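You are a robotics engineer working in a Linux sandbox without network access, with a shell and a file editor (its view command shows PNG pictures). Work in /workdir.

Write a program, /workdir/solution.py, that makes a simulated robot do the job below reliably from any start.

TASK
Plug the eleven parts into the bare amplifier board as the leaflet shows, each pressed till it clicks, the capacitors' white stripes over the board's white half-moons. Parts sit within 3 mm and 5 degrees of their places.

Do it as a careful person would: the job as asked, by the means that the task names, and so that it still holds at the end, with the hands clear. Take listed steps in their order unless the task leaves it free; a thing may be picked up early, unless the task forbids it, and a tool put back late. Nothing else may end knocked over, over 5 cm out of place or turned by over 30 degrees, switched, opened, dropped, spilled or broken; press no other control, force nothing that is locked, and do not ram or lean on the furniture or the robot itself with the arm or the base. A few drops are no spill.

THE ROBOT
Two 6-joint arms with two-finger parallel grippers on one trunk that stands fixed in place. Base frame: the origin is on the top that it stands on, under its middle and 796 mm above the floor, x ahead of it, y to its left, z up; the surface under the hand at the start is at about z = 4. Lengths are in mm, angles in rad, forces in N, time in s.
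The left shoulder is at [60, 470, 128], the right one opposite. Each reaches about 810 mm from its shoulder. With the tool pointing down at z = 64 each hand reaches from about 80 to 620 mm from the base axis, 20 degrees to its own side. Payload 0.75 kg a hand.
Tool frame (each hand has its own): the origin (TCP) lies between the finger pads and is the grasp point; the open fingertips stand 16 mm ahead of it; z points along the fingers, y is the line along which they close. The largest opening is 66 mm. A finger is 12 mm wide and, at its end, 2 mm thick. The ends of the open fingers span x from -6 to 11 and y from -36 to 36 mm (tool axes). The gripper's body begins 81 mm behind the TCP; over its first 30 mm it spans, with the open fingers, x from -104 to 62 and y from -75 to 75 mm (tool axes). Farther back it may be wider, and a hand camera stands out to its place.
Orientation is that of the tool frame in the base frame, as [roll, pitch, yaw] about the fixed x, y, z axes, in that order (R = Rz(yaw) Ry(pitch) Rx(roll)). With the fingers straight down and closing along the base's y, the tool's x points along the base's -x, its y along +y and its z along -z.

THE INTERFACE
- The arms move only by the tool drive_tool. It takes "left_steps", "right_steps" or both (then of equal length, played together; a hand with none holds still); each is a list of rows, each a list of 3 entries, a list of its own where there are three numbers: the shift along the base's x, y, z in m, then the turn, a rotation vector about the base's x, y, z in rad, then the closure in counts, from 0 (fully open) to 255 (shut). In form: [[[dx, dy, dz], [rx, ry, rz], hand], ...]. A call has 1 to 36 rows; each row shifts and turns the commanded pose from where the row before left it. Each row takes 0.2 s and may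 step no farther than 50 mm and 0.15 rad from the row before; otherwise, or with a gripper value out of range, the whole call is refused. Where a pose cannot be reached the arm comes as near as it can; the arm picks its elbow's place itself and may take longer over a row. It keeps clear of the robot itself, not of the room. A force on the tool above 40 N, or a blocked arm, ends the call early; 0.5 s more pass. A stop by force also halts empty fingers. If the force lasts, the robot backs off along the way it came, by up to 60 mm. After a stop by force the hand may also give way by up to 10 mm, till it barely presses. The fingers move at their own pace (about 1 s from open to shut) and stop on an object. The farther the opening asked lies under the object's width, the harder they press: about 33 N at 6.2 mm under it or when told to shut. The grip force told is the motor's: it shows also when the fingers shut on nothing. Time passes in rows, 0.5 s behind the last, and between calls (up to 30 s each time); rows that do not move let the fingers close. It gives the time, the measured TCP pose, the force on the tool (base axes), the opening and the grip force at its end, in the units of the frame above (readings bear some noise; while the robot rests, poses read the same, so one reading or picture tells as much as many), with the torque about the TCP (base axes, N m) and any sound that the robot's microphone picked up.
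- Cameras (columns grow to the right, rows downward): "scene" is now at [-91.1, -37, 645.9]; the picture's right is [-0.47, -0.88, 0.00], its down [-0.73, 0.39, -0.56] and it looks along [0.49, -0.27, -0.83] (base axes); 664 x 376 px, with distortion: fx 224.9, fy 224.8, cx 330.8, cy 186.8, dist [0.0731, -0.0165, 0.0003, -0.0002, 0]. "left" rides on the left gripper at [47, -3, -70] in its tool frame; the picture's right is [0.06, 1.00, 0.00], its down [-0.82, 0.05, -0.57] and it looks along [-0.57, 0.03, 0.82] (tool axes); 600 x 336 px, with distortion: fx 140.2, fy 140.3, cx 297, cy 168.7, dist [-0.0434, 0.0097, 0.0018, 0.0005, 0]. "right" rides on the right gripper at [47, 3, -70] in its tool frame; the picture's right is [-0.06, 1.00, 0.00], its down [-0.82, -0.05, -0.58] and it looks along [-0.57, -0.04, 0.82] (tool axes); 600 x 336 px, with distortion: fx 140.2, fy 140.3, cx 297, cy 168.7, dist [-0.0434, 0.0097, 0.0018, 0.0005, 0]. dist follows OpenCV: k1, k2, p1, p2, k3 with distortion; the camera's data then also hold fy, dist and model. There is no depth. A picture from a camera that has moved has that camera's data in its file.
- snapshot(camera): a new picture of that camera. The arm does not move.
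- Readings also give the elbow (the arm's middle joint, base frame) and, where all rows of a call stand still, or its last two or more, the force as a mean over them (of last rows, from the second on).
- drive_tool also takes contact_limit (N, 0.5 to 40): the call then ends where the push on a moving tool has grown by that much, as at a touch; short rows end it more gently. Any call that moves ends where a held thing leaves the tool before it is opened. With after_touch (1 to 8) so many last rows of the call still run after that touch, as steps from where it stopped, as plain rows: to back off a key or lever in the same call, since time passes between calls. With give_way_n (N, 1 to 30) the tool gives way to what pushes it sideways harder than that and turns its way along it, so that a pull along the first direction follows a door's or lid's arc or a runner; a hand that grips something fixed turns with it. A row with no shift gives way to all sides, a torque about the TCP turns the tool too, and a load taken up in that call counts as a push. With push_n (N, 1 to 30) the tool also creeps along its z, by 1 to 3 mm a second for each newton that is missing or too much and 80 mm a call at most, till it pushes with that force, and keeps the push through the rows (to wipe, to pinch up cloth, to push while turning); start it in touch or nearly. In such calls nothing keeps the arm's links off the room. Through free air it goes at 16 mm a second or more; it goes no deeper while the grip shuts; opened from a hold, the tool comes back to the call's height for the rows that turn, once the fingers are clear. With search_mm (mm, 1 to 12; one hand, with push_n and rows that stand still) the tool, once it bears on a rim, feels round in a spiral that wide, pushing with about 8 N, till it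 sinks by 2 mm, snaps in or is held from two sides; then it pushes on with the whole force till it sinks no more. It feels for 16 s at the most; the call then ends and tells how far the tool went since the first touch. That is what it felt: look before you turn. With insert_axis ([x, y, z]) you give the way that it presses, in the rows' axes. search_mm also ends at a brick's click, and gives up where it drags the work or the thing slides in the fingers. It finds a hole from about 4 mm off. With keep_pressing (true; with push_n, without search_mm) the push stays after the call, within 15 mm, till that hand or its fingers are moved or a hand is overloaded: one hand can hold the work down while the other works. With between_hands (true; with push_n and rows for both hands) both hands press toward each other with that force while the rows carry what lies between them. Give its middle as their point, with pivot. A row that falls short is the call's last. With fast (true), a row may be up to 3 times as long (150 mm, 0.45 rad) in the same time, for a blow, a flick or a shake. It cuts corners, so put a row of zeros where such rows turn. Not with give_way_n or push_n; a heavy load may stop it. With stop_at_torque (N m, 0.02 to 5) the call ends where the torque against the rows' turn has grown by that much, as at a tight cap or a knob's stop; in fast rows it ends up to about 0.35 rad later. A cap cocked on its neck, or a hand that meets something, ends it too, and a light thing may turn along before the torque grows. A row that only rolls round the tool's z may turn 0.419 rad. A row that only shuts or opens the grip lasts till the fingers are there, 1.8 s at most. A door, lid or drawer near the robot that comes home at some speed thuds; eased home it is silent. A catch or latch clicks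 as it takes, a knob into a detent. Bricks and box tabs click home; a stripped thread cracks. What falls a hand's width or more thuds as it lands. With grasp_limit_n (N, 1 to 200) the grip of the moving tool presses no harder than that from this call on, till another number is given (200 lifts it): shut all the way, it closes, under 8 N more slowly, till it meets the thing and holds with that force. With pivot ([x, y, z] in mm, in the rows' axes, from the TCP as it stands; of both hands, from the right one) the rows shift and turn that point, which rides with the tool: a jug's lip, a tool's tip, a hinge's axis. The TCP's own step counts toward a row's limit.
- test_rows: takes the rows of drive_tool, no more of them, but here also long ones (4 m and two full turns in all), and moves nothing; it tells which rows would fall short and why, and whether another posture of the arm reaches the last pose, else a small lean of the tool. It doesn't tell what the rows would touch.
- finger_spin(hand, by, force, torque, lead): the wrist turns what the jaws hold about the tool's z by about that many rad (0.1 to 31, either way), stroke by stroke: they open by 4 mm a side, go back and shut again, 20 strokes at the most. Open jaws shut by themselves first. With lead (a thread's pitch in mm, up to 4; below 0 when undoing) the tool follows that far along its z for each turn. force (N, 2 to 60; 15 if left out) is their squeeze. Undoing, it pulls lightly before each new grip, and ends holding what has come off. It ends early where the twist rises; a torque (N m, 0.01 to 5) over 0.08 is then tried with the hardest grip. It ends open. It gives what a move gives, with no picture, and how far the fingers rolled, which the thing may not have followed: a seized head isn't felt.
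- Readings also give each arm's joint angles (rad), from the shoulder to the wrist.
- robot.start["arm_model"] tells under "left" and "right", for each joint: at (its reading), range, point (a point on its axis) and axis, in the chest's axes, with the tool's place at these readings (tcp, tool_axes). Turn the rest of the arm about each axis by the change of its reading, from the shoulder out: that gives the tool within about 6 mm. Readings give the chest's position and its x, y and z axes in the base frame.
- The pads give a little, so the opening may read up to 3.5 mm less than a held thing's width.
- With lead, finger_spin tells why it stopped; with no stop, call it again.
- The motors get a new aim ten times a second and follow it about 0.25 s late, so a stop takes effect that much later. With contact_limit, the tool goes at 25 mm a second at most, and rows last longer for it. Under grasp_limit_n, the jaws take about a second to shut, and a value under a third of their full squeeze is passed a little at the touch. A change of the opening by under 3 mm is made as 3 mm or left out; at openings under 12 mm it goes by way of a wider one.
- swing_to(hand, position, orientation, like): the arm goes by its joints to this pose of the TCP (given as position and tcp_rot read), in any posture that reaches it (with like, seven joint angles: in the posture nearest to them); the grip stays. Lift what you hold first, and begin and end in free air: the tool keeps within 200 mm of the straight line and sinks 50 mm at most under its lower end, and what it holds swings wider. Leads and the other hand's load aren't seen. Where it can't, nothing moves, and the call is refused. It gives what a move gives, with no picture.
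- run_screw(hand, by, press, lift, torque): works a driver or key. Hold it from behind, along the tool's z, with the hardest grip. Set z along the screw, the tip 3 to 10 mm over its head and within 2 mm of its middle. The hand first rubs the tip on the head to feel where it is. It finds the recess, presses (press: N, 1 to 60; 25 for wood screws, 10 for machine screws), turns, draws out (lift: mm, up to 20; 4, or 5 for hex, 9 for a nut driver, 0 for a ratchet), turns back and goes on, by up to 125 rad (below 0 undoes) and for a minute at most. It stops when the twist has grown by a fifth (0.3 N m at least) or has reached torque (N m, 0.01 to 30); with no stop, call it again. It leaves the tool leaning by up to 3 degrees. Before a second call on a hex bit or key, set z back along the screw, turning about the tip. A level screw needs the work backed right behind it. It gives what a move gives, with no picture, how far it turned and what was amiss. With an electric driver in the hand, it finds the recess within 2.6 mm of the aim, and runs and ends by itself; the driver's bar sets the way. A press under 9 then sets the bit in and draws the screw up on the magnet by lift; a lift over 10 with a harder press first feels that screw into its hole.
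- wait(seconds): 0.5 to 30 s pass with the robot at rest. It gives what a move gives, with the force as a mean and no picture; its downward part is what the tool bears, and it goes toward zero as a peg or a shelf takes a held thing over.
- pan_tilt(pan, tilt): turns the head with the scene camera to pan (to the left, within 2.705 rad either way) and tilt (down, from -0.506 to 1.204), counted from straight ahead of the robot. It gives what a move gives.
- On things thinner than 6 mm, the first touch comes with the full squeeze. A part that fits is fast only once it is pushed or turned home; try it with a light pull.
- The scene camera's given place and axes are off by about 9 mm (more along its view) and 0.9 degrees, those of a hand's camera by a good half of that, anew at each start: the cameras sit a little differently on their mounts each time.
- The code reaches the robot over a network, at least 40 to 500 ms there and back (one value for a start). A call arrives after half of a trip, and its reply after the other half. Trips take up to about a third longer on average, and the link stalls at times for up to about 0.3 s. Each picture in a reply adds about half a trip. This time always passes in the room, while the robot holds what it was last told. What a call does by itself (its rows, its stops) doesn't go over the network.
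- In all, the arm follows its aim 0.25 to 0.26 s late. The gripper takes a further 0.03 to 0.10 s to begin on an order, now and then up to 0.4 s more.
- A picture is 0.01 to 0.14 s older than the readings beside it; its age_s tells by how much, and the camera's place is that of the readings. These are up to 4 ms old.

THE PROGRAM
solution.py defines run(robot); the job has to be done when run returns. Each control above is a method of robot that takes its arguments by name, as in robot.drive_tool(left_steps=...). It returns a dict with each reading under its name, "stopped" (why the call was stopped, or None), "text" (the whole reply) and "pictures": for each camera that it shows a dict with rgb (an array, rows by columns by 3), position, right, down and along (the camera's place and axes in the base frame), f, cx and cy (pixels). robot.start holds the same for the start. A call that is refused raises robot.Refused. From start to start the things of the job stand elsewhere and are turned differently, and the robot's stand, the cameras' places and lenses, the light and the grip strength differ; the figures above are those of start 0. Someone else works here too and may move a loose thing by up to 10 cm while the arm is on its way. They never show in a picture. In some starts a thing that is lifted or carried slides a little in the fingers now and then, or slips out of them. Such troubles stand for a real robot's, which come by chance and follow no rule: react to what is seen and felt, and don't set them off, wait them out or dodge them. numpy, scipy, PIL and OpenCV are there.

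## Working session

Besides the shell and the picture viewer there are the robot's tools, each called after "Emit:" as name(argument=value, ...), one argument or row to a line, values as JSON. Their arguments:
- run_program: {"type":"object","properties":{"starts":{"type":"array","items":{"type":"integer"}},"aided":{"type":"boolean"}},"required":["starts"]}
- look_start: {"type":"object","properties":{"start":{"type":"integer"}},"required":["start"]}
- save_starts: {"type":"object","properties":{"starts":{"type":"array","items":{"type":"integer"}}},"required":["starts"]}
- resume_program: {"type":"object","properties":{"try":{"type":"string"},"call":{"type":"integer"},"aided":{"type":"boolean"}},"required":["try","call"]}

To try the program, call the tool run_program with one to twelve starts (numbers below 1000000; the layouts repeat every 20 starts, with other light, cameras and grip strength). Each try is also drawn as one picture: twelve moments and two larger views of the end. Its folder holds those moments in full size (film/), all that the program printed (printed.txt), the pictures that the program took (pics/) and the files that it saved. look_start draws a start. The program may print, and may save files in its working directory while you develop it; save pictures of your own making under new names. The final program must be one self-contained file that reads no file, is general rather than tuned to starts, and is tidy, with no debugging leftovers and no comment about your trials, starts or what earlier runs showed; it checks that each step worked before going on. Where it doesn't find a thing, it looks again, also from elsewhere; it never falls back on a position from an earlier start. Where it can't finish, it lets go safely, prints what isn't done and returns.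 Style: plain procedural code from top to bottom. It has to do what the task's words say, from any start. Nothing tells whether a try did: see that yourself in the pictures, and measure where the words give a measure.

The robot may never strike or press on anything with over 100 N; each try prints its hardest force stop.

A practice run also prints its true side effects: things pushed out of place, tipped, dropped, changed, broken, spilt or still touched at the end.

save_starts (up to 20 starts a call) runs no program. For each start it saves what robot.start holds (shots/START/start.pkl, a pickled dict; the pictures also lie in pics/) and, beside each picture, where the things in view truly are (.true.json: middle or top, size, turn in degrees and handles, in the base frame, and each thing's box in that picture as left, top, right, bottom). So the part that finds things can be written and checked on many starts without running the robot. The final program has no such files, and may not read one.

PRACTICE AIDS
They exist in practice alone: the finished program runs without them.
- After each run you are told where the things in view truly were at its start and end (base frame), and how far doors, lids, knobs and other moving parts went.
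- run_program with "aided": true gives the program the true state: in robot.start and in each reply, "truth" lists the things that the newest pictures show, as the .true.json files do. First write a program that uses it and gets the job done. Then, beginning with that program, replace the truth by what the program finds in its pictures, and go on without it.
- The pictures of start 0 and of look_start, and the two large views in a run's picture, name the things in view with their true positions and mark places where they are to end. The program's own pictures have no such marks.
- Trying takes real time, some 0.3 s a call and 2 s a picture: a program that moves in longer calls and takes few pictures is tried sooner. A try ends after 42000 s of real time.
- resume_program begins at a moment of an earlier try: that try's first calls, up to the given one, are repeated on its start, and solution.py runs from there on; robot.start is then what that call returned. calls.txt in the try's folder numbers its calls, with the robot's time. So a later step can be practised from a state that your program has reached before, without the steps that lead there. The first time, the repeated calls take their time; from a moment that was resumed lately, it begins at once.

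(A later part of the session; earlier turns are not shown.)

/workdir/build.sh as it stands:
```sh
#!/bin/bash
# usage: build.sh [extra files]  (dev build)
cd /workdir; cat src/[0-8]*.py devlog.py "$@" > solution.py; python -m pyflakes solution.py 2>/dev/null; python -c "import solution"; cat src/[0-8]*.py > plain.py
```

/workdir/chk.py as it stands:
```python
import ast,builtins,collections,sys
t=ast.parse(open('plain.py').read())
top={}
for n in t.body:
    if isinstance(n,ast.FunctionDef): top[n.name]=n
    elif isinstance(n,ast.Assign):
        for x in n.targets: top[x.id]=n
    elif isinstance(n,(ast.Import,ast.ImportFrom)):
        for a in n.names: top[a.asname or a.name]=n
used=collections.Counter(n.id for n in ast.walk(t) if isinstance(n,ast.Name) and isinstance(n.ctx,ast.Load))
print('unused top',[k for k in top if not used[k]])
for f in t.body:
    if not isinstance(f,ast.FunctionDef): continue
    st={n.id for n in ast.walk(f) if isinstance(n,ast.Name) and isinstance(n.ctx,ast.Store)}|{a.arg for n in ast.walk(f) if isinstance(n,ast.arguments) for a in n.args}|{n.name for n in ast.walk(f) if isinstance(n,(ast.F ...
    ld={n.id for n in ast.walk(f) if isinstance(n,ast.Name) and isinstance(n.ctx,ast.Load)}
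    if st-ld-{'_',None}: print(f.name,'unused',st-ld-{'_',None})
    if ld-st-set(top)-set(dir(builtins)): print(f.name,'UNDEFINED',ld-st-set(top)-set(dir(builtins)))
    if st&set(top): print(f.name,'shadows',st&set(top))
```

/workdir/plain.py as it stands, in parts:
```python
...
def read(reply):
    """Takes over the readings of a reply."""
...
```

```bash
cd /workdir && ./build.sh && cp plain.py solution.py && wc solution.py && diff -r src src_024 && echo same && python chk.py; python -c "import ast;ast.parse(open('solution.py').read())"
```

```text
  2445  15072 118224 solution.py
same
unused top ['run']
```

Emit:
run_program(
  starts=[240,241,242,243,244,245,246,247,248,249,250,251],
)

```text
start 240: the program ran to its end; ended at 1248 s after 536 calls; force stops 0; side effects: none; picture: runs/026_start240/film.png
truly, at the start (base frame, mm): bare amplifier board in its holder middle [357.0, -105.0, 16.0], turned -90.0 degrees; yellow transformer middle [387.0, 145.0, 25.0], turned -90.0 degrees; tall black striped capacitor middle [387.0, -255.0, 29.0], turned 90.0 degrees; tall black striped capacitor middle [387.0, 45.0, 29.0], turned -90.0 degrees; upright cooling block middle [387.0, -355.0, 27.0], turned -90.0 degrees; copper choke coil middle [387.0, -305.0, 23.0], turned -90.0 degrees; red film capacitor middle [262.0, 68.0, 13.0], turned -25.0 degrees; short blue striped capacitor middle [427.0, 49.0, 11.0], turned 116.0 degrees; orange speaker relay middle [276.0, 145.0, 9.0], turned 88.0 degrees; orange speaker relay middle [327.0, -279.0, 22.0], turned -90.0 degrees; green terminal block middle [327.0, 45.0, 21.0], turned -90.0 degrees; green terminal block middle [327.0, -331.0, 21.0], turned -90.0 degrees; pink slotted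 parts stand middle [357.0, 95.0, 10.0], turned -90.0 degrees; amplifier leaflet middle [513.0, -37.0, 147.0], turned -90.0 degrees; cream power strip middle [409.0, 253.0, 17.0], turned -147.0 degrees; red test probe middle [269.0, -64.0, 6.0], turned 87.0 degrees
truly, at the end (base frame, mm): bare amplifier board in its holder middle [357.0, -105.0, 16.0], turned -90.0 degrees; yellow transformer middle [393.0, -47.0, 34.0], turned -90.0 degrees; tall black striped capacitor middle [393.0, -96.0, 38.0], turned -90.0 degrees; tall black striped capacitor middle [393.0, -134.0, 38.0], turned -90.0 degrees; upright cooling block middle [393.0, -171.0, 36.0], turned 90.0 degrees; copper choke coil middle [357.0, -47.0, 32.0], turned 90.0 degrees; red film capacitor middle [357.0, -96.0, 32.0], turned -90.0 degrees; short blue striped capacitor middle [357.0, -152.0, 33.0], turned -90.0 degrees; orange speaker relay middle [321.0, -83.0, 31.0], turned 90.0 degrees; orange speaker relay middle [321.0, -44.0, 31.0], turned -90.0 degrees; green terminal block middle [321.0, -169.0, 30.0], turned 89.0 degrees; green terminal block middle [321.0, -125.0, 30.0], turned -90.0 degrees; black test lead middle [238.0, -358.0, 3.0]; blue test lead middle [265.0, -363.0, 3.0]; soldering iron cord middle [273.0, 403.0, 9.0]; blue rag middle [329.0, 380.0, 15.0], its own corners [[360.0, 442.0, 1.0], [445.0, 324.0, 21.0], [342.0, 355.0, 38.0], [226.0, 486.0, 4.0]], 27% lying open
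truly, parts that move: multimeter range dial turns from -120 (shut) to 80 (open) degrees: 0 at the start, 0 to 0 on the way, 0 at the end; desoldering pump plunger slides from 0 (shut) to 85 (open) mm: -0 at the start, -0 to -0 on the way, -0 at the end

start 241: the program ran to its end; ended at 958 s after 446 calls; force stops 0; side effects: none; picture: runs/026_start241/film.png
truly, at the start (base frame, mm): bare amplifier board in its holder middle [357.0, -105.0, 16.0], turned -90.0 degrees; yellow transformer middle [387.0, 145.0, 25.0], turned -90.0 degrees; tall black striped capacitor middle [386.0, -257.0, 29.0], turned 87.0 degrees; tall black striped capacitor middle [387.0, 45.0, 29.0], turned -90.0 degrees; upright cooling block middle [382.0, -357.0, 27.0], turned -93.0 degrees; copper choke coil middle [384.0, -307.0, 23.0], turned -93.0 degrees; red film capacitor middle [327.0, 95.0, 23.0], turned -90.0 degrees; short blue striped capacitor middle [295.0, 11.0, 11.0], turned 90.0 degrees; orange speaker relay middle [327.0, 145.0, 22.0], turned -90.0 degrees; orange speaker relay middle [325.0, -279.0, 22.0], turned -93.0 degrees; green terminal block middle [327.0, 45.0, 21.0], turned -90.0 degrees; green terminal block middle [323.0, -330.0, 21.0], turned -93.0 degrees; amplifier leaflet middle [513.0, -37.0, 147.0], turned -90.0 degrees; pink slotted parts stand middle [357.0, 95.0, 10.0], turned -90.0 degrees; red test probe middle [269.0, -64.0, 6.0], turned 87.0 degrees; black test probe middle [233.0, -49.0, 6.0], turned 91.0 degrees
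truly, at the end (base frame, mm): bare amplifier board in its holder middle [357.0, -105.0, 16.0], turned -90.0 degrees; yellow transformer middle [393.0, -47.0, 34.0], turned 91.0 degrees; tall black striped capacitor middle [393.0, -96.0, 38.0], turned -90.0 degrees; tall black striped capacitor middle [393.0, -134.0, 38.0], turned -90.0 degrees; upright cooling block middle [393.0, -171.0, 36.0], turned 90.0 degrees; copper choke coil middle [357.0, -47.0, 32.0], turned -90.0 degrees; red film capacitor middle [357.0, -95.0, 32.0], turned -90.0 degrees; short blue striped capacitor middle [357.0, -152.0, 33.0], turned -90.0 degrees; orange speaker relay middle [321.0, -82.0, 31.0], turned -90.0 degrees; orange speaker relay middle [321.0, -43.0, 31.0], turned -90.0 degrees; green terminal block middle [321.0, -169.0, 30.0], turned 90.0 degrees; green terminal block middle [321.0, -125.0, 30.0], turned -90.0 degrees; black test lead middle [238.0, -358.0, 3.0]; blue test lead middle [265.0, -363.0, 3.0]; soldering iron cord middle [273.0, 403.0, 9.0]; blue rag middle [329.0, 380.0, 15.0], its own corners [[360.0, 442.0, 1.0], [445.0, 324.0, 21.0], [342.0, 355.0, 38.0], [226.0, 486.0, 4.0]], 27% lying open
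truly, parts that move: multimeter range dial turns from -120 (shut) to 80 (open) degrees: 0 at the start, 0 to 0 on the way, 0 at the end

start 242: the program ran to its end; ended at 947 s after 441 calls; force stops 0; side effects: none; picture: runs/026_start242/film.png
truly, at the start (base frame, mm): bare amplifier board in its holder middle [357.0, -105.0, 16.0], turned -90.0 degrees; yellow transformer middle [387.0, 145.0, 25.0], turned -90.0 degrees; tall black striped capacitor middle [387.0, -255.0, 29.0], turned 90.0 degrees; tall black striped capacitor middle [282.0, 85.0, 12.0], turned -125.0 degrees; upright cooling block middle [387.0, -355.0, 27.0], turned -90.0 degrees; copper choke coil middle [387.0, -305.0, 23.0], turned -90.0 degrees; red film capacitor middle [327.0, 95.0, 23.0], turned -90.0 degrees; short blue striped capacitor middle [387.0, 95.0, 24.0], turned 90.0 degrees; orange speaker relay middle [327.0, 145.0, 22.0], turned -90.0 degrees; orange speaker relay middle [327.0, -279.0, 22.0], turned -90.0 degrees; green terminal block middle [327.0, 45.0, 21.0], turned -90.0 degrees; green terminal block middle [327.0, -331.0, 21.0], turned -90.0 degrees; pink slotted parts stand middle [357.0, 95.0, 10.0], turned -90.0 degrees; amplifier leaflet middle [513.0, -37.0, 147.0], turned -90.0 degrees; white slotted parts stand middle [357.0, -305.0, 10.0], turned -90.0 degrees; solder spool middle [471.0, -295.0, 26.0], turned -65.0 degrees
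truly, at the end (base frame, mm): bare amplifier board in its holder middle [357.0, -105.0, 16.0], turned -90.0 degrees; yellow transformer middle [393.0, -47.0, 34.0], turned -90.0 degrees; tall black striped capacitor middle [393.0, -96.0, 38.0], turned -90.0 degrees; tall black striped capacitor middle [393.0, -133.0, 38.0], turned -90.0 degrees; upright cooling block middle [393.0, -171.0, 36.0], turned 90.0 degrees; copper choke coil middle [357.0, -47.0, 32.0], turned 90.0 degrees; red film capacitor middle [357.0, -96.0, 32.0], turned -90.0 degrees; short blue striped capacitor middle [357.0, -151.0, 33.0], turned -90.0 degrees; orange speaker relay middle [321.0, -82.0, 31.0], turned -90.0 degrees; orange speaker relay middle [321.0, -44.0, 31.0], turned -90.0 degrees; green terminal block middle [321.0, -169.0, 30.0], turned 89.0 degrees; green terminal block middle [321.0, -125.0, 30.0], turned -90.0 degrees; black test lead middle [238.0, -358.0, 3.0]; blue test lead middle [265.0, -363.0, 3.0]; soldering iron cord middle [273.0, 403.0, 9.0]; blue rag middle [329.0, 380.0, 15.0], its own corners [[360.0, 442.0, 1.0], [444.0, 324.0, 21.0], [342.0, 355.0, 38.0], [225.0, 486.0, 4.0]], 27% lying open
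truly, parts that move: multimeter range dial turns from -120 (shut) to 80 (open) degrees: 0 at the start, 0 to 0 on the way, 0 at the end; desoldering pump plunger slides from 0 (shut) to 85 (open) mm: -0 at the start, -0 to -0 on the way, -0 at the end

start 243: the program ran to its end; ended at 1340 s after 544 calls; force stops 0; side effects: none; picture: runs/026_start243/film.png
truly, at the start (base frame, mm): bare amplifier board in its holder middle [357.0, -205.0, 16.0], turned -90.0 degrees; yellow transformer middle [387.0, 45.0, 25.0], turned -90.0 degrees; tall black striped capacitor middle [380.0, -350.0, 29.0], turned 89.0 degrees; tall black striped capacitor middle [387.0, -55.0, 29.0], turned -90.0 degrees; upright cooling block middle [379.0, -450.0, 27.0], turned -91.0 degrees; copper choke coil middle [379.0, -400.0, 23.0], turned -91.0 degrees; red film capacitor middle [269.0, 32.0, 13.0], turned -99.0 degrees; short blue striped capacitor middle [239.0, -8.0, 7.0], turned 82.0 degrees; orange speaker relay middle [327.0, 45.0, 22.0], turned -90.0 degrees; orange speaker relay middle [320.0, -373.0, 22.0], turned -91.0 degrees; green terminal block middle [327.0, -55.0, 21.0], turned -90.0 degrees; green terminal block middle [319.0, -425.0, 21.0], turned -91.0 degrees; teal soldering iron middle [419.0, 400.0, 19.0], turned 0.0 degrees; white slotted parts stand middle [349.0, -400.0, 10.0], turned -91.0 degrees; soldering iron rest top [425.0, 400.0, 3.0], turned -90.0 degrees; blue test lead middle [265.0, -463.0, 3.0]
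truly, at the end (base frame, mm): bare amplifier board in its holder middle [357.0, -205.0, 16.0], turned -90.0 degrees; yellow transformer middle [393.0, -147.0, 34.0], turned -90.0 degrees; tall black striped capacitor middle [393.0, -196.0, 38.0], turned -90.0 degrees; tall black striped capacitor middle [392.0, -234.0, 38.0], turned -90.0 degrees; upright cooling block middle [392.0, -271.0, 36.0], turned 90.0 degrees; copper choke coil middle [357.0, -147.0, 32.0], turned -89.0 degrees; red film capacitor middle [357.0, -196.0, 32.0], turned 90.0 degrees; short blue striped capacitor middle [356.0, -252.0, 34.0], turned -90.0 degrees; orange speaker relay middle [321.0, -184.0, 31.0], turned 90.0 degrees; orange speaker relay middle [321.0, -144.0, 31.0], turned -90.0 degrees; green terminal block middle [320.0, -269.0, 30.0], turned -90.0 degrees; green terminal block middle [320.0, -225.0, 30.0], turned -91.0 degrees; soldering iron cord middle [273.0, 303.0, 9.0]; black test lead middle [238.0, -458.0, 3.0]; blue rag middle [329.0, 280.0, 15.0], its own corners [[360.0, 342.0, 1.0], [445.0, 224.0, 21.0], [342.0, 255.0, 38.0], [226.0, 386.0, 4.0]], 27% lying open; blue test lead middle [265.0, -463.0, 3.0]
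truly, parts that move: multimeter range dial turns from -120 (shut) to 80 (open) degrees: 0 at the start, 0 to 0 on the way, 0 at the end

start 244: the program ran to its end; ended at 1209 s after 594 calls; force stops 0; side effects: none; picture: runs/026_start244/film.png
truly, at the start (base frame, mm): bare amplifier board in its holder middle [357.0, -105.0, 16.0], turned -90.0 degrees; yellow transformer middle [274.0, 27.0, 12.0], turned -105.0 degrees; tall black striped capacitor middle [389.0, -260.0, 29.0], turned 90.0 degrees; tall black striped capacitor middle [387.0, 45.0, 29.0], turned -90.0 degrees; upright cooling block middle [390.0, -360.0, 27.0], turned -90.0 degrees; copper choke coil middle [390.0, -310.0, 23.0], turned -90.0 degrees; red film capacitor middle [332.0, 5.0, 10.0], turned -103.0 degrees; short blue striped capacitor middle [385.0, 11.0, 10.0], turned -101.0 degrees; orange speaker relay middle [327.0, 145.0, 22.0], turned -90.0 degrees; orange speaker relay middle [329.0, -284.0, 22.0], turned -90.0 degrees; green terminal block middle [286.0, 71.0, 10.0], turned 95.0 degrees; green terminal block middle [330.0, -336.0, 21.0], turned -90.0 degrees; pink slotted parts stand middle [357.0, 95.0, 10.0], turned -90.0 degrees; amplifier leaflet middle [513.0, -37.0, 147.0], turned -90.0 degrees; red test probe middle [269.0, -64.0, 6.0], turned 87.0 degrees; black test probe middle [233.0, -49.0, 6.0], turned 91.0 degrees
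truly, at the end (base frame, mm): bare amplifier board in its holder middle [357.0, -105.0, 16.0], turned -90.0 degrees; yellow transformer middle [393.0, -47.0, 34.0], turned -90.0 degrees; tall black striped capacitor middle [393.0, -134.0, 37.0], turned -90.0 degrees; tall black striped capacitor middle [393.0, -96.0, 38.0], turned -90.0 degrees; upright cooling block middle [393.0, -171.0, 36.0], turned 89.0 degrees; copper choke coil middle [357.0, -47.0, 32.0], turned 90.0 degrees; red film capacitor middle [357.0, -96.0, 32.0], turned 90.0 degrees; short blue striped capacitor middle [357.0, -152.0, 33.0], turned -90.0 degrees; orange speaker relay middle [321.0, -82.0, 31.0], turned -90.0 degrees; orange speaker relay middle [321.0, -44.0, 31.0], turned -90.0 degrees; green terminal block middle [321.0, -169.0, 30.0], turned 90.0 degrees; green terminal block middle [321.0, -125.0, 30.0], turned -90.0 degrees; black test lead middle [238.0, -358.0, 3.0]; blue test lead middle [265.0, -363.0, 3.0]; soldering iron cord middle [273.0, 403.0, 9.0]; blue rag middle [329.0, 380.0, 15.0], its own corners [[360.0, 442.0, 1.0], [445.0, 324.0, 21.0], [342.0, 355.0, 38.0], [226.0, 486.0, 4.0]], 27% lying open
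truly, parts that move: multimeter range dial turns from -120 (shut) to 80 (open) degrees: 0 at the start, 0 to 0 on the way, 0 at the end; desoldering pump plunger slides from 0 (shut) to 85 (open) mm: -0 at the start, -0 to -0 on the way, -0 at the end

start 245: the program ran to its end; ended at 932 s after 471 calls; force stops 0; side effects: none; picture: runs/026_start245/film.png
truly, at the start (base frame, mm): bare amplifier board in its holder middle [357.0, -105.0, 16.0], turned -90.0 degrees; yellow transformer middle [387.0, 145.0, 25.0], turned -90.0 degrees; tall black striped capacitor middle [387.0, -255.0, 29.0], turned 90.0 degrees; tall black striped capacitor middle [245.0, 53.0, 9.0], turned 0.0 degrees; upright cooling block middle [387.0, -355.0, 27.0], turned -90.0 degrees; copper choke coil middle [387.0, -305.0, 23.0], turned -90.0 degrees; red film capacitor middle [327.0, 95.0, 23.0], turned -90.0 degrees; short blue striped capacitor middle [388.0, 12.0, 10.0], turned -97.0 degrees; orange speaker relay middle [327.0, 145.0, 22.0], turned -90.0 degrees; orange speaker relay middle [327.0, -279.0, 22.0], turned -90.0 degrees; green terminal block middle [327.0, 45.0, 21.0], turned -90.0 degrees; green terminal block middle [327.0, -331.0, 21.0], turned -90.0 degrees; amplifier leaflet middle [513.0, -37.0, 147.0], turned -90.0 degrees; pink slotted parts stand middle [357.0, 95.0, 10.0], turned -90.0 degrees; white slotted parts stand middle [357.0, -305.0, 10.0], turned -90.0 degrees; red test probe middle [269.0, -64.0, 6.0], turned 87.0 degrees
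truly, at the end (base frame, mm): bare amplifier board in its holder middle [357.0, -105.0, 16.0], turned -90.0 degrees; yellow transformer middle [393.0, -47.0, 34.0], turned -90.0 degrees; tall black striped capacitor middle [393.0, -96.0, 38.0], turned -90.0 degrees; tall black striped capacitor middle [393.0, -134.0, 38.0], turned -90.0 degrees; upright cooling block middle [393.0, -171.0, 36.0], turned 90.0 degrees; copper choke coil middle [357.0, -47.0, 32.0], turned -90.0 degrees; red film capacitor middle [357.0, -95.0, 32.0], turned -90.0 degrees; short blue striped capacitor middle [357.0, -151.0, 33.0], turned -90.0 degrees; orange speaker relay middle [321.0, -82.0, 31.0], turned -90.0 degrees; orange speaker relay middle [321.0, -43.0, 31.0], turned -90.0 degrees; green terminal block middle [321.0, -169.0, 30.0], turned 89.0 degrees; green terminal block middle [321.0, -125.0, 30.0], turned -91.0 degrees; black test lead middle [238.0, -358.0, 3.0]; blue test lead middle [265.0, -363.0, 3.0]; soldering iron cord middle [273.0, 403.0, 9.0]; blue rag middle [329.0, 380.0, 15.0], its own corners [[360.0, 442.0, 1.0], [444.0, 324.0, 21.0], [342.0, 355.0, 38.0], [225.0, 486.0, 4.0]], 27% lying open
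truly, parts that move: multimeter range dial turns from -120 (shut) to 80 (open) degrees: 0 at the start, 0 to 0 on the way, 0 at the end; desoldering pump plunger slides from 0 (shut) to 85 (open) mm: -0 at the start, -0 to -0 on the way, -0 at the end

start 246: the program ran to its end; ended at 1010 s after 462 calls; force stops 0; side effects: none; picture: runs/026_start246/film.png
truly, at the start (base frame, mm): bare amplifier board in its holder middle [357.0, -105.0, 16.0], turned -90.0 degrees; yellow transformer middle [387.0, 145.0, 25.0], turned -90.0 degrees; tall black striped capacitor middle [387.0, -255.0, 29.0], turned 90.0 degrees; tall black striped capacitor middle [387.0, 45.0, 29.0], turned -90.0 degrees; upright cooling block middle [387.0, -355.0, 27.0], turned -90.0 degrees; copper choke coil middle [387.0, -305.0, 23.0], turned -90.0 degrees; red film capacitor middle [279.0, 67.0, 8.0], turned 179.0 degrees; short blue striped capacitor middle [387.0, 95.0, 24.0], turned 90.0 degrees; orange speaker relay middle [327.0, 145.0, 22.0], turned -90.0 degrees; orange speaker relay middle [327.0, -279.0, 22.0], turned -90.0 degrees; green terminal block middle [327.0, 45.0, 21.0], turned -90.0 degrees; green terminal block middle [327.0, -331.0, 21.0], turned -90.0 degrees; pink slotted parts stand middle [357.0, 95.0, 10.0], turned -90.0 degrees; amplifier leaflet middle [513.0, -37.0, 147.0], turned -90.0 degrees; red test probe middle [269.0, -64.0, 6.0], turned 87.0 degrees; black test probe middle [233.0, -49.0, 6.0], turned 91.0 degrees
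truly, at the end (base frame, mm): bare amplifier board in its holder middle [357.0, -105.0, 16.0], turned -90.0 degrees; yellow transformer middle [393.0, -47.0, 34.0], turned -90.0 degrees; tall black striped capacitor middle [393.0, -134.0, 38.0], turned -90.0 degrees; tall black striped capacitor middle [393.0, -96.0, 38.0], turned -90.0 degrees; upright cooling block middle [393.0, -171.0, 36.0], turned 90.0 degrees; copper choke coil middle [357.0, -47.0, 32.0], turned -90.0 degrees; red film capacitor middle [357.0, -96.0, 32.0], turned 90.0 degrees; short blue striped capacitor middle [357.0, -152.0, 33.0], turned -90.0 degrees; orange speaker relay middle [321.0, -83.0, 31.0], turned -90.0 degrees; orange speaker relay middle [321.0, -44.0, 31.0], turned -90.0 degrees; green terminal block middle [321.0, -169.0, 30.0], turned 90.0 degrees; green terminal block middle [321.0, -125.0, 30.0], turned -90.0 degrees; black test lead middle [238.0, -358.0, 3.0]; blue test lead middle [265.0, -363.0, 3.0]; soldering iron cord middle [273.0, 403.0, 9.0]; blue rag middle [329.0, 380.0, 15.0], its own corners [[360.0, 442.0, 1.0], [445.0, 324.0, 21.0], [342.0, 355.0, 38.0], [226.0, 486.0, 4.0]], 27% lying open
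truly, parts that move: multimeter range dial turns from -120 (shut) to 80 (open) degrees: 0 at the start, 0 to 0 on the way, 0 at the end; multimeter needle turns from -3 (shut) to 96 (open) degrees: -0 at the start, -0 to -0 on the way, -0 at the end; desoldering pump plunger slides from 0 (shut) to 85 (open) mm: -0 at the start, -0 to -0 on the way, -0 at the end

start 247: the program ran to its end; ended at 1025 s after 508 calls; force stops 0; side effects: none; picture: runs/026_start247/film.png
truly, at the start (base frame, mm): bare amplifier board in its holder middle [357.0, -155.0, 16.0], turned -90.0 degrees; yellow transformer middle [387.0, 95.0, 25.0], turned -90.0 degrees; tall black striped capacitor middle [380.0, -298.0, 29.0], turned 96.0 degrees; tall black striped capacitor middle [387.0, -5.0, 29.0], turned -90.0 degrees; upright cooling block middle [390.0, -397.0, 27.0], turned -84.0 degrees; copper choke coil middle [385.0, -347.0, 23.0], turned -84.0 degrees; red film capacitor middle [427.0, -13.0, 12.0], turned -90.0 degrees; short blue striped capacitor middle [243.0, 30.0, 7.0], turned 108.0 degrees; orange speaker relay middle [327.0, 64.0, 22.0], turned -83.0 degrees; orange speaker relay middle [323.0, -327.0, 22.0], turned -84.0 degrees; green terminal block middle [327.0, -5.0, 21.0], turned -90.0 degrees; green terminal block middle [328.0, -379.0, 21.0], turned -84.0 degrees; pink slotted parts stand middle [357.0, 45.0, 10.0], turned -90.0 degrees; black test probe middle [233.0, -99.0, 6.0], turned 91.0 degrees; red test probe middle [269.0, -114.0, 6.0], turned 87.0 degrees; amplifier leaflet middle [513.0, -87.0, 147.0], turned -90.0 degrees
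truly, at the end (base frame, mm): bare amplifier board in its holder middle [357.0, -155.0, 16.0], turned -90.0 degrees; yellow transformer middle [393.0, -97.0, 34.0], turned -90.0 degrees; tall black striped capacitor middle [393.0, -146.0, 38.0], turned -90.0 degrees; tall black striped capacitor middle [393.0, -184.0, 38.0], turned -90.0 degrees; upright cooling block middle [393.0, -221.0, 36.0], turned 90.0 degrees; copper choke coil middle [357.0, -97.0, 32.0], turned -90.0 degrees; red film capacitor middle [357.0, -146.0, 32.0], turned -90.0 degrees; short blue striped capacitor middle [357.0, -202.0, 33.0], turned -90.0 degrees; orange speaker relay middle [321.0, -134.0, 31.0], turned -90.0 degrees; orange speaker relay middle [321.0, -94.0, 31.0], turned -90.0 degrees; green terminal block middle [321.0, -219.0, 30.0], turned -90.0 degrees; green terminal block middle [321.0, -175.0, 30.0], turned -90.0 degrees; soldering iron cord middle [273.0, 353.0, 9.0]; black test lead middle [238.0, -408.0, 3.0]; blue test lead middle [265.0, -413.0, 3.0]; blue rag middle [329.0, 330.0, 15.0], its own corners [[360.0, 392.0, 1.0], [444.0, 274.0, 21.0], [342.0, 305.0, 38.0], [225.0, 436.0, 4.0]], 27% lying open
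truly, parts that move: multimeter range dial turns from -120 (shut) to 80 (open) degrees: 0 at the start, 0 to 0 on the way, 0 at the end; desoldering pump plunger slides from 0 (shut) to 85 (open) mm: -0 at the start, -0 to -0 on the way, -0 at the end; multimeter needle turns from -3 (shut) to 96 (open) degrees: -0 at the start, -0 to -0 on the way, -0 at the end

start 248: the program ran to its end; ended at 1363 s after 619 calls; force stops 0; side effects: none; picture: runs/026_start248/film.png
truly, at the start (base frame, mm): bare amplifier board in its holder middle [357.0, -205.0, 16.0], turned -90.0 degrees; yellow transformer middle [387.0, 45.0, 25.0], turned -90.0 degrees; tall black striped capacitor middle [386.0, -352.0, 29.0], turned 90.0 degrees; tall black striped capacitor middle [387.0, -55.0, 29.0], turned -90.0 degrees; upright cooling block middle [387.0, -452.0, 27.0], turned -90.0 degrees; copper choke coil middle [387.0, -402.0, 23.0], turned -90.0 degrees; red film capacitor middle [283.0, 55.0, 9.0], turned -92.0 degrees; short blue striped capacitor middle [239.0, 18.0, 7.0], turned 147.0 degrees; orange speaker relay middle [328.0, -19.0, 22.0], turned 90.0 degrees; orange speaker relay middle [326.0, -377.0, 22.0], turned -90.0 degrees; green terminal block middle [296.0, -89.0, 10.0], turned -18.0 degrees; green terminal block middle [327.0, -429.0, 21.0], turned -90.0 degrees; teal soldering iron middle [419.0, 400.0, 19.0], turned 0.0 degrees; white slotted parts stand middle [357.0, -403.0, 10.0], turned -90.0 degrees; soldering iron rest top [425.0, 400.0, 3.0], turned -90.0 degrees; multimeter range dial middle [363.0, -553.0, 42.0], turned to 0.0 degrees (shut -120.0, open 80.0)
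truly, at the end (base frame, mm): bare amplifier board in its holder middle [357.0, -205.0, 16.0], turned -90.0 degrees; yellow transformer middle [393.0, -147.0, 34.0], turned -90.0 degrees; tall black striped capacitor middle [393.0, -233.0, 38.0], turned -90.0 degrees; tall black striped capacitor middle [393.0, -195.0, 38.0], turned -90.0 degrees; upright cooling block middle [393.0, -271.0, 36.0], turned 90.0 degrees; copper choke coil middle [357.0, -147.0, 32.0], turned -90.0 degrees; red film capacitor middle [357.0, -196.0, 32.0], turned 90.0 degrees; short blue striped capacitor middle [357.0, -252.0, 33.0], turned -90.0 degrees; orange speaker relay middle [321.0, -144.0, 31.0], turned 90.0 degrees; orange speaker relay middle [321.0, -184.0, 31.0], turned -90.0 degrees; green terminal block middle [321.0, -269.0, 30.0], turned 90.0 degrees; green terminal block middle [321.0, -225.0, 30.0], turned -90.0 degrees; soldering iron cord middle [273.0, 303.0, 9.0]; black test lead middle [238.0, -458.0, 3.0]; blue test lead middle [265.0, -463.0, 3.0]; blue rag middle [329.0, 280.0, 15.0], its own corners [[360.0, 342.0, 1.0], [445.0, 224.0, 21.0], [342.0, 255.0, 38.0], [226.0, 386.0, 4.0]], 27% lying open
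truly, parts that move: multimeter range dial turns from -120 (shut) to 80 (open) degrees: 0 at the start, 0 to 0 on the way, 0 at the end; desoldering pump plunger slides from 0 (shut) to 85 (open) mm: -0 at the start, -0 to -0 on the way, -0 at the end

start 249: the program ran to its end; ended at 1130 s after 541 calls; force stops 0; side effects: none; picture: runs/026_start249/film.png
truly, at the start (base frame, mm): bare amplifier board in its holder middle [357.0, -105.0, 16.0], turned -90.0 degrees; yellow transformer middle [387.0, 145.0, 25.0], turned -90.0 degrees; tall black striped capacitor middle [387.0, -255.0, 29.0], turned 90.0 degrees; tall black striped capacitor middle [387.0, 45.0, 29.0], turned -90.0 degrees; upright cooling block middle [387.0, -355.0, 27.0], turned -90.0 degrees; copper choke coil middle [387.0, -305.0, 23.0], turned -90.0 degrees; red film capacitor middle [327.0, 95.0, 23.0], turned -90.0 degrees; short blue striped capacitor middle [363.0, 10.0, 11.0], turned -7.0 degrees; orange speaker relay middle [272.0, 65.0, 8.0], turned -179.0 degrees; orange speaker relay middle [327.0, -279.0, 22.0], turned -90.0 degrees; green terminal block middle [283.0, 123.0, 9.0], turned -90.0 degrees; green terminal block middle [327.0, -331.0, 21.0], turned -90.0 degrees; solder spool middle [471.0, -295.0, 26.0], turned -65.0 degrees; pink slotted parts stand middle [357.0, 95.0, 10.0], turned -90.0 degrees; white slotted parts stand middle [357.0, -305.0, 10.0], turned -90.0 degrees; multimeter range dial middle [363.0, -453.0, 42.0], turned to 0.0 degrees (shut -120.0, open 80.0)
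truly, at the end (base frame, mm): bare amplifier board in its holder middle [357.0, -105.0, 16.0], turned -90.0 degrees; yellow transformer middle [393.0, -47.0, 34.0], turned -90.0 degrees; tall black striped capacitor middle [393.0, -96.0, 38.0], turned -90.0 degrees; tall black striped capacitor middle [393.0, -134.0, 38.0], turned -90.0 degrees; upright cooling block middle [393.0, -171.0, 36.0], turned 90.0 degrees; copper choke coil middle [357.0, -47.0, 32.0], turned 90.0 degrees; red film capacitor middle [357.0, -95.0, 32.0], turned 90.0 degrees; short blue striped capacitor middle [357.0, -152.0, 33.0], turned -90.0 degrees; orange speaker relay middle [321.0, -83.0, 31.0], turned 90.0 degrees; orange speaker relay middle [321.0, -44.0, 31.0], turned -90.0 degrees; green terminal block middle [321.0, -169.0, 30.0], turned -91.0 degrees; green terminal block middle [321.0, -125.0, 30.0], turned -90.0 degrees; black test lead middle [238.0, -358.0, 3.0]; blue test lead middle [265.0, -363.0, 3.0]; soldering iron cord middle [273.0, 403.0, 9.0]; blue rag middle [329.0, 380.0, 15.0], its own corners [[360.0, 442.0, 1.0], [444.0, 324.0, 21.0], [342.0, 355.0, 38.0], [225.0, 486.0, 4.0]], 27% lying open
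truly, parts that move: multimeter range dial turns from -120 (shut) to 80 (open) degrees: 0 at the start, 0 to 0 on the way, 0 at the end; desoldering pump plunger slides from 0 (shut) to 85 (open) mm: -0 at the start, -0 to -0 on the way, -0 at the end

start 250: the program ran to its end; ended at 1378 s after 600 calls; force stops 0; side effects: none; picture: runs/026_start250/film.png
truly, at the start (base frame, mm): bare amplifier board in its holder middle [357.0, -105.0, 16.0], turned -90.0 degrees; yellow transformer middle [387.0, 145.0, 25.0], turned -90.0 degrees; tall black striped capacitor middle [387.0, -255.0, 29.0], turned 90.0 degrees; tall black striped capacitor middle [387.0, 45.0, 29.0], turned -90.0 degrees; upright cooling block middle [387.0, -355.0, 27.0], turned -90.0 degrees; copper choke coil middle [387.0, -305.0, 23.0], turned -90.0 degrees; red film capacitor middle [281.0, 89.0, 9.0], turned -113.0 degrees; short blue striped capacitor middle [420.0, 12.0, 11.0], turned -3.0 degrees; orange speaker relay middle [327.0, 145.0, 22.0], turned -90.0 degrees; orange speaker relay middle [327.0, -279.0, 22.0], turned -90.0 degrees; green terminal block middle [327.0, 45.0, 21.0], turned -90.0 degrees; green terminal block middle [327.0, -331.0, 21.0], turned -90.0 degrees; pink slotted parts stand middle [357.0, 95.0, 10.0], turned -90.0 degrees; amplifier leaflet middle [513.0, -37.0, 147.0], turned -90.0 degrees; red test probe middle [269.0, -64.0, 6.0], turned 87.0 degrees; black test probe middle [233.0, -49.0, 6.0], turned 91.0 degrees
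truly, at the end (base frame, mm): bare amplifier board in its holder middle [359.0, -111.0, 16.0], turned -91.0 degrees; yellow transformer middle [397.0, -54.0, 34.0], turned -91.0 degrees; tall black striped capacitor middle [395.0, -102.0, 38.0], turned -91.0 degrees; tall black striped capacitor middle [395.0, -140.0, 38.0], turned -91.0 degrees; upright cooling block middle [394.0, -178.0, 36.0], turned 88.0 degrees; copper choke coil middle [361.0, -53.0, 32.0], turned -91.0 degrees; red film capacitor middle [360.0, -102.0, 32.0], turned 89.0 degrees; short blue striped capacitor middle [358.0, -157.0, 33.0], turned -91.0 degrees; orange speaker relay middle [324.0, -88.0, 31.0], turned -91.0 degrees; orange speaker relay middle [325.0, -49.0, 31.0], turned -91.0 degrees; green terminal block middle [322.0, -174.0, 30.0], turned 88.0 degrees; green terminal block middle [323.0, -130.0, 30.0], turned -92.0 degrees; black test lead middle [238.0, -358.0, 3.0]; blue test lead middle [265.0, -363.0, 3.0]; soldering iron cord middle [273.0, 403.0, 10.0]; blue rag middle [329.0, 380.0, 15.0], its own corners [[360.0, 442.0, 1.0], [445.0, 324.0, 21.0], [342.0, 355.0, 38.0], [226.0, 486.0, 4.0]], 27% lying open
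truly, parts that move: multimeter range dial turns from -120 (shut) to 80 (open) degrees: 0 at the start, 0 to 0 on the way, 0 at the end; multimeter needle turns from -3 (shut) to 96 (open) degrees: -0 at the start, -0 to -0 on the way, -0 at the end; desoldering pump plunger slides from 0 (shut) to 85 (open) mm: -0 at the start, -0 to -0 on the way, -0 at the end

start 251: the program ran to its end; ended at 1661 s after 666 calls; force stops 0; side effects: none; picture: runs/026_start251/film.png
truly, at the start (base frame, mm): bare amplifier board in its holder middle [359.0, -96.0, 16.0], turned -92.0 degrees; yellow transformer middle [387.0, 145.0, 25.0], turned -90.0 degrees; tall black striped capacitor middle [387.0, -255.0, 29.0], turned 90.0 degrees; tall black striped capacitor middle [227.0, 71.0, 9.0], turned 164.0 degrees; upright cooling block middle [387.0, -355.0, 27.0], turned -90.0 degrees; copper choke coil middle [387.0, -305.0, 23.0], turned -90.0 degrees; red film capacitor middle [327.0, 95.0, 23.0], turned -90.0 degrees; short blue striped capacitor middle [429.0, 76.0, 11.0], turned -79.0 degrees; orange speaker relay middle [259.0, 106.0, 8.0], turned -22.0 degrees; orange speaker relay middle [327.0, -279.0, 22.0], turned -90.0 degrees; green terminal block middle [327.0, 45.0, 21.0], turned -90.0 degrees; green terminal block middle [327.0, -331.0, 21.0], turned -90.0 degrees; solder spool middle [471.0, -295.0, 26.0], turned -65.0 degrees; white slotted parts stand middle [357.0, -305.0, 10.0], turned -90.0 degrees; multimeter range dial middle [363.0, -453.0, 42.0], turned to 0.0 degrees (shut -120.0, open 80.0); desoldering pump plunger middle [489.0, -411.0, 21.0], slid to -0.0 (shut 0.0, open 85.0)
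truly, at the end (base frame, mm): bare amplifier board in its holder middle [359.0, -96.0, 16.0], turned -92.0 degrees; yellow transformer middle [397.0, -40.0, 34.0], turned -92.0 degrees; tall black striped capacitor middle [395.0, -88.0, 38.0], turned -92.0 degrees; tall black striped capacitor middle [394.0, -126.0, 38.0], turned -92.0 degrees; upright cooling block middle [392.0, -164.0, 36.0], turned 88.0 degrees; copper choke coil middle [361.0, -38.0, 32.0], turned -92.0 degrees; red film capacitor middle [359.0, -86.0, 32.0], turned 88.0 degrees; short blue striped capacitor middle [357.0, -143.0, 33.0], turned -92.0 degrees; orange speaker relay middle [324.0, -74.0, 31.0], turned -92.0 degrees; orange speaker relay middle [325.0, -34.0, 31.0], turned -92.0 degrees; green terminal block middle [320.0, -159.0, 30.0], turned -93.0 degrees; green terminal block middle [322.0, -115.0, 30.0], turned -92.0 degrees; black test lead middle [238.0, -358.0, 3.0]; blue test lead middle [265.0, -363.0, 3.0]; soldering iron cord middle [273.0, 403.0, 9.0]; blue rag middle [329.0, 380.0, 15.0], its own corners [[360.0, 442.0, 1.0], [444.0, 324.0, 21.0], [342.0, 355.0, 38.0], [225.0, 486.0, 4.0]], 27% lying open
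truly, parts that move: multimeter range dial turns from -120 (shut) to 80 (open) degrees: 0 at the start, 0 to 0 on the way, 0 at the end; desoldering pump plunger slides from 0 (shut) to 85 (open) mm: -0 at the start, -0 to -0 on the way, -0 at the end; multimeter needle turns from -3 (shut) to 96 (open) degrees: -0 at the start, -0 to -0 on the way, -0 at the end
```

```bash
cd /workdir; for d in runs/026_*; do echo "== $d"; cat $d/printed.txt | head -30; done; ls runs/026_start243 runs/026_start243/film; ls runs/026_start243/pics | tail -8
```

```text
== runs/026_start240
== runs/026_start241
== runs/026_start242
== runs/026_start243
== runs/026_start244
== runs/026_start245
== runs/026_start246
== runs/026_start247
== runs/026_start248
== runs/026_start249
== runs/026_start250
== runs/026_start251
runs/026_start243:
calls.txt
film
film.png
pics
printed.txt
solution.py

runs/026_start243/film:
00_0s.png
01_34s.png
02_72s.png
03_132s.png
04_222s.png
05_306s.png
06_434s.png
07_607s.png
08_795s.png
09_986s.png
10_1158s.png
11_1340s.png
577_right.json
577_right.png
580_right.json
580_right.png
584_right.json
584_right.png
598_right.json
598_right.png
```

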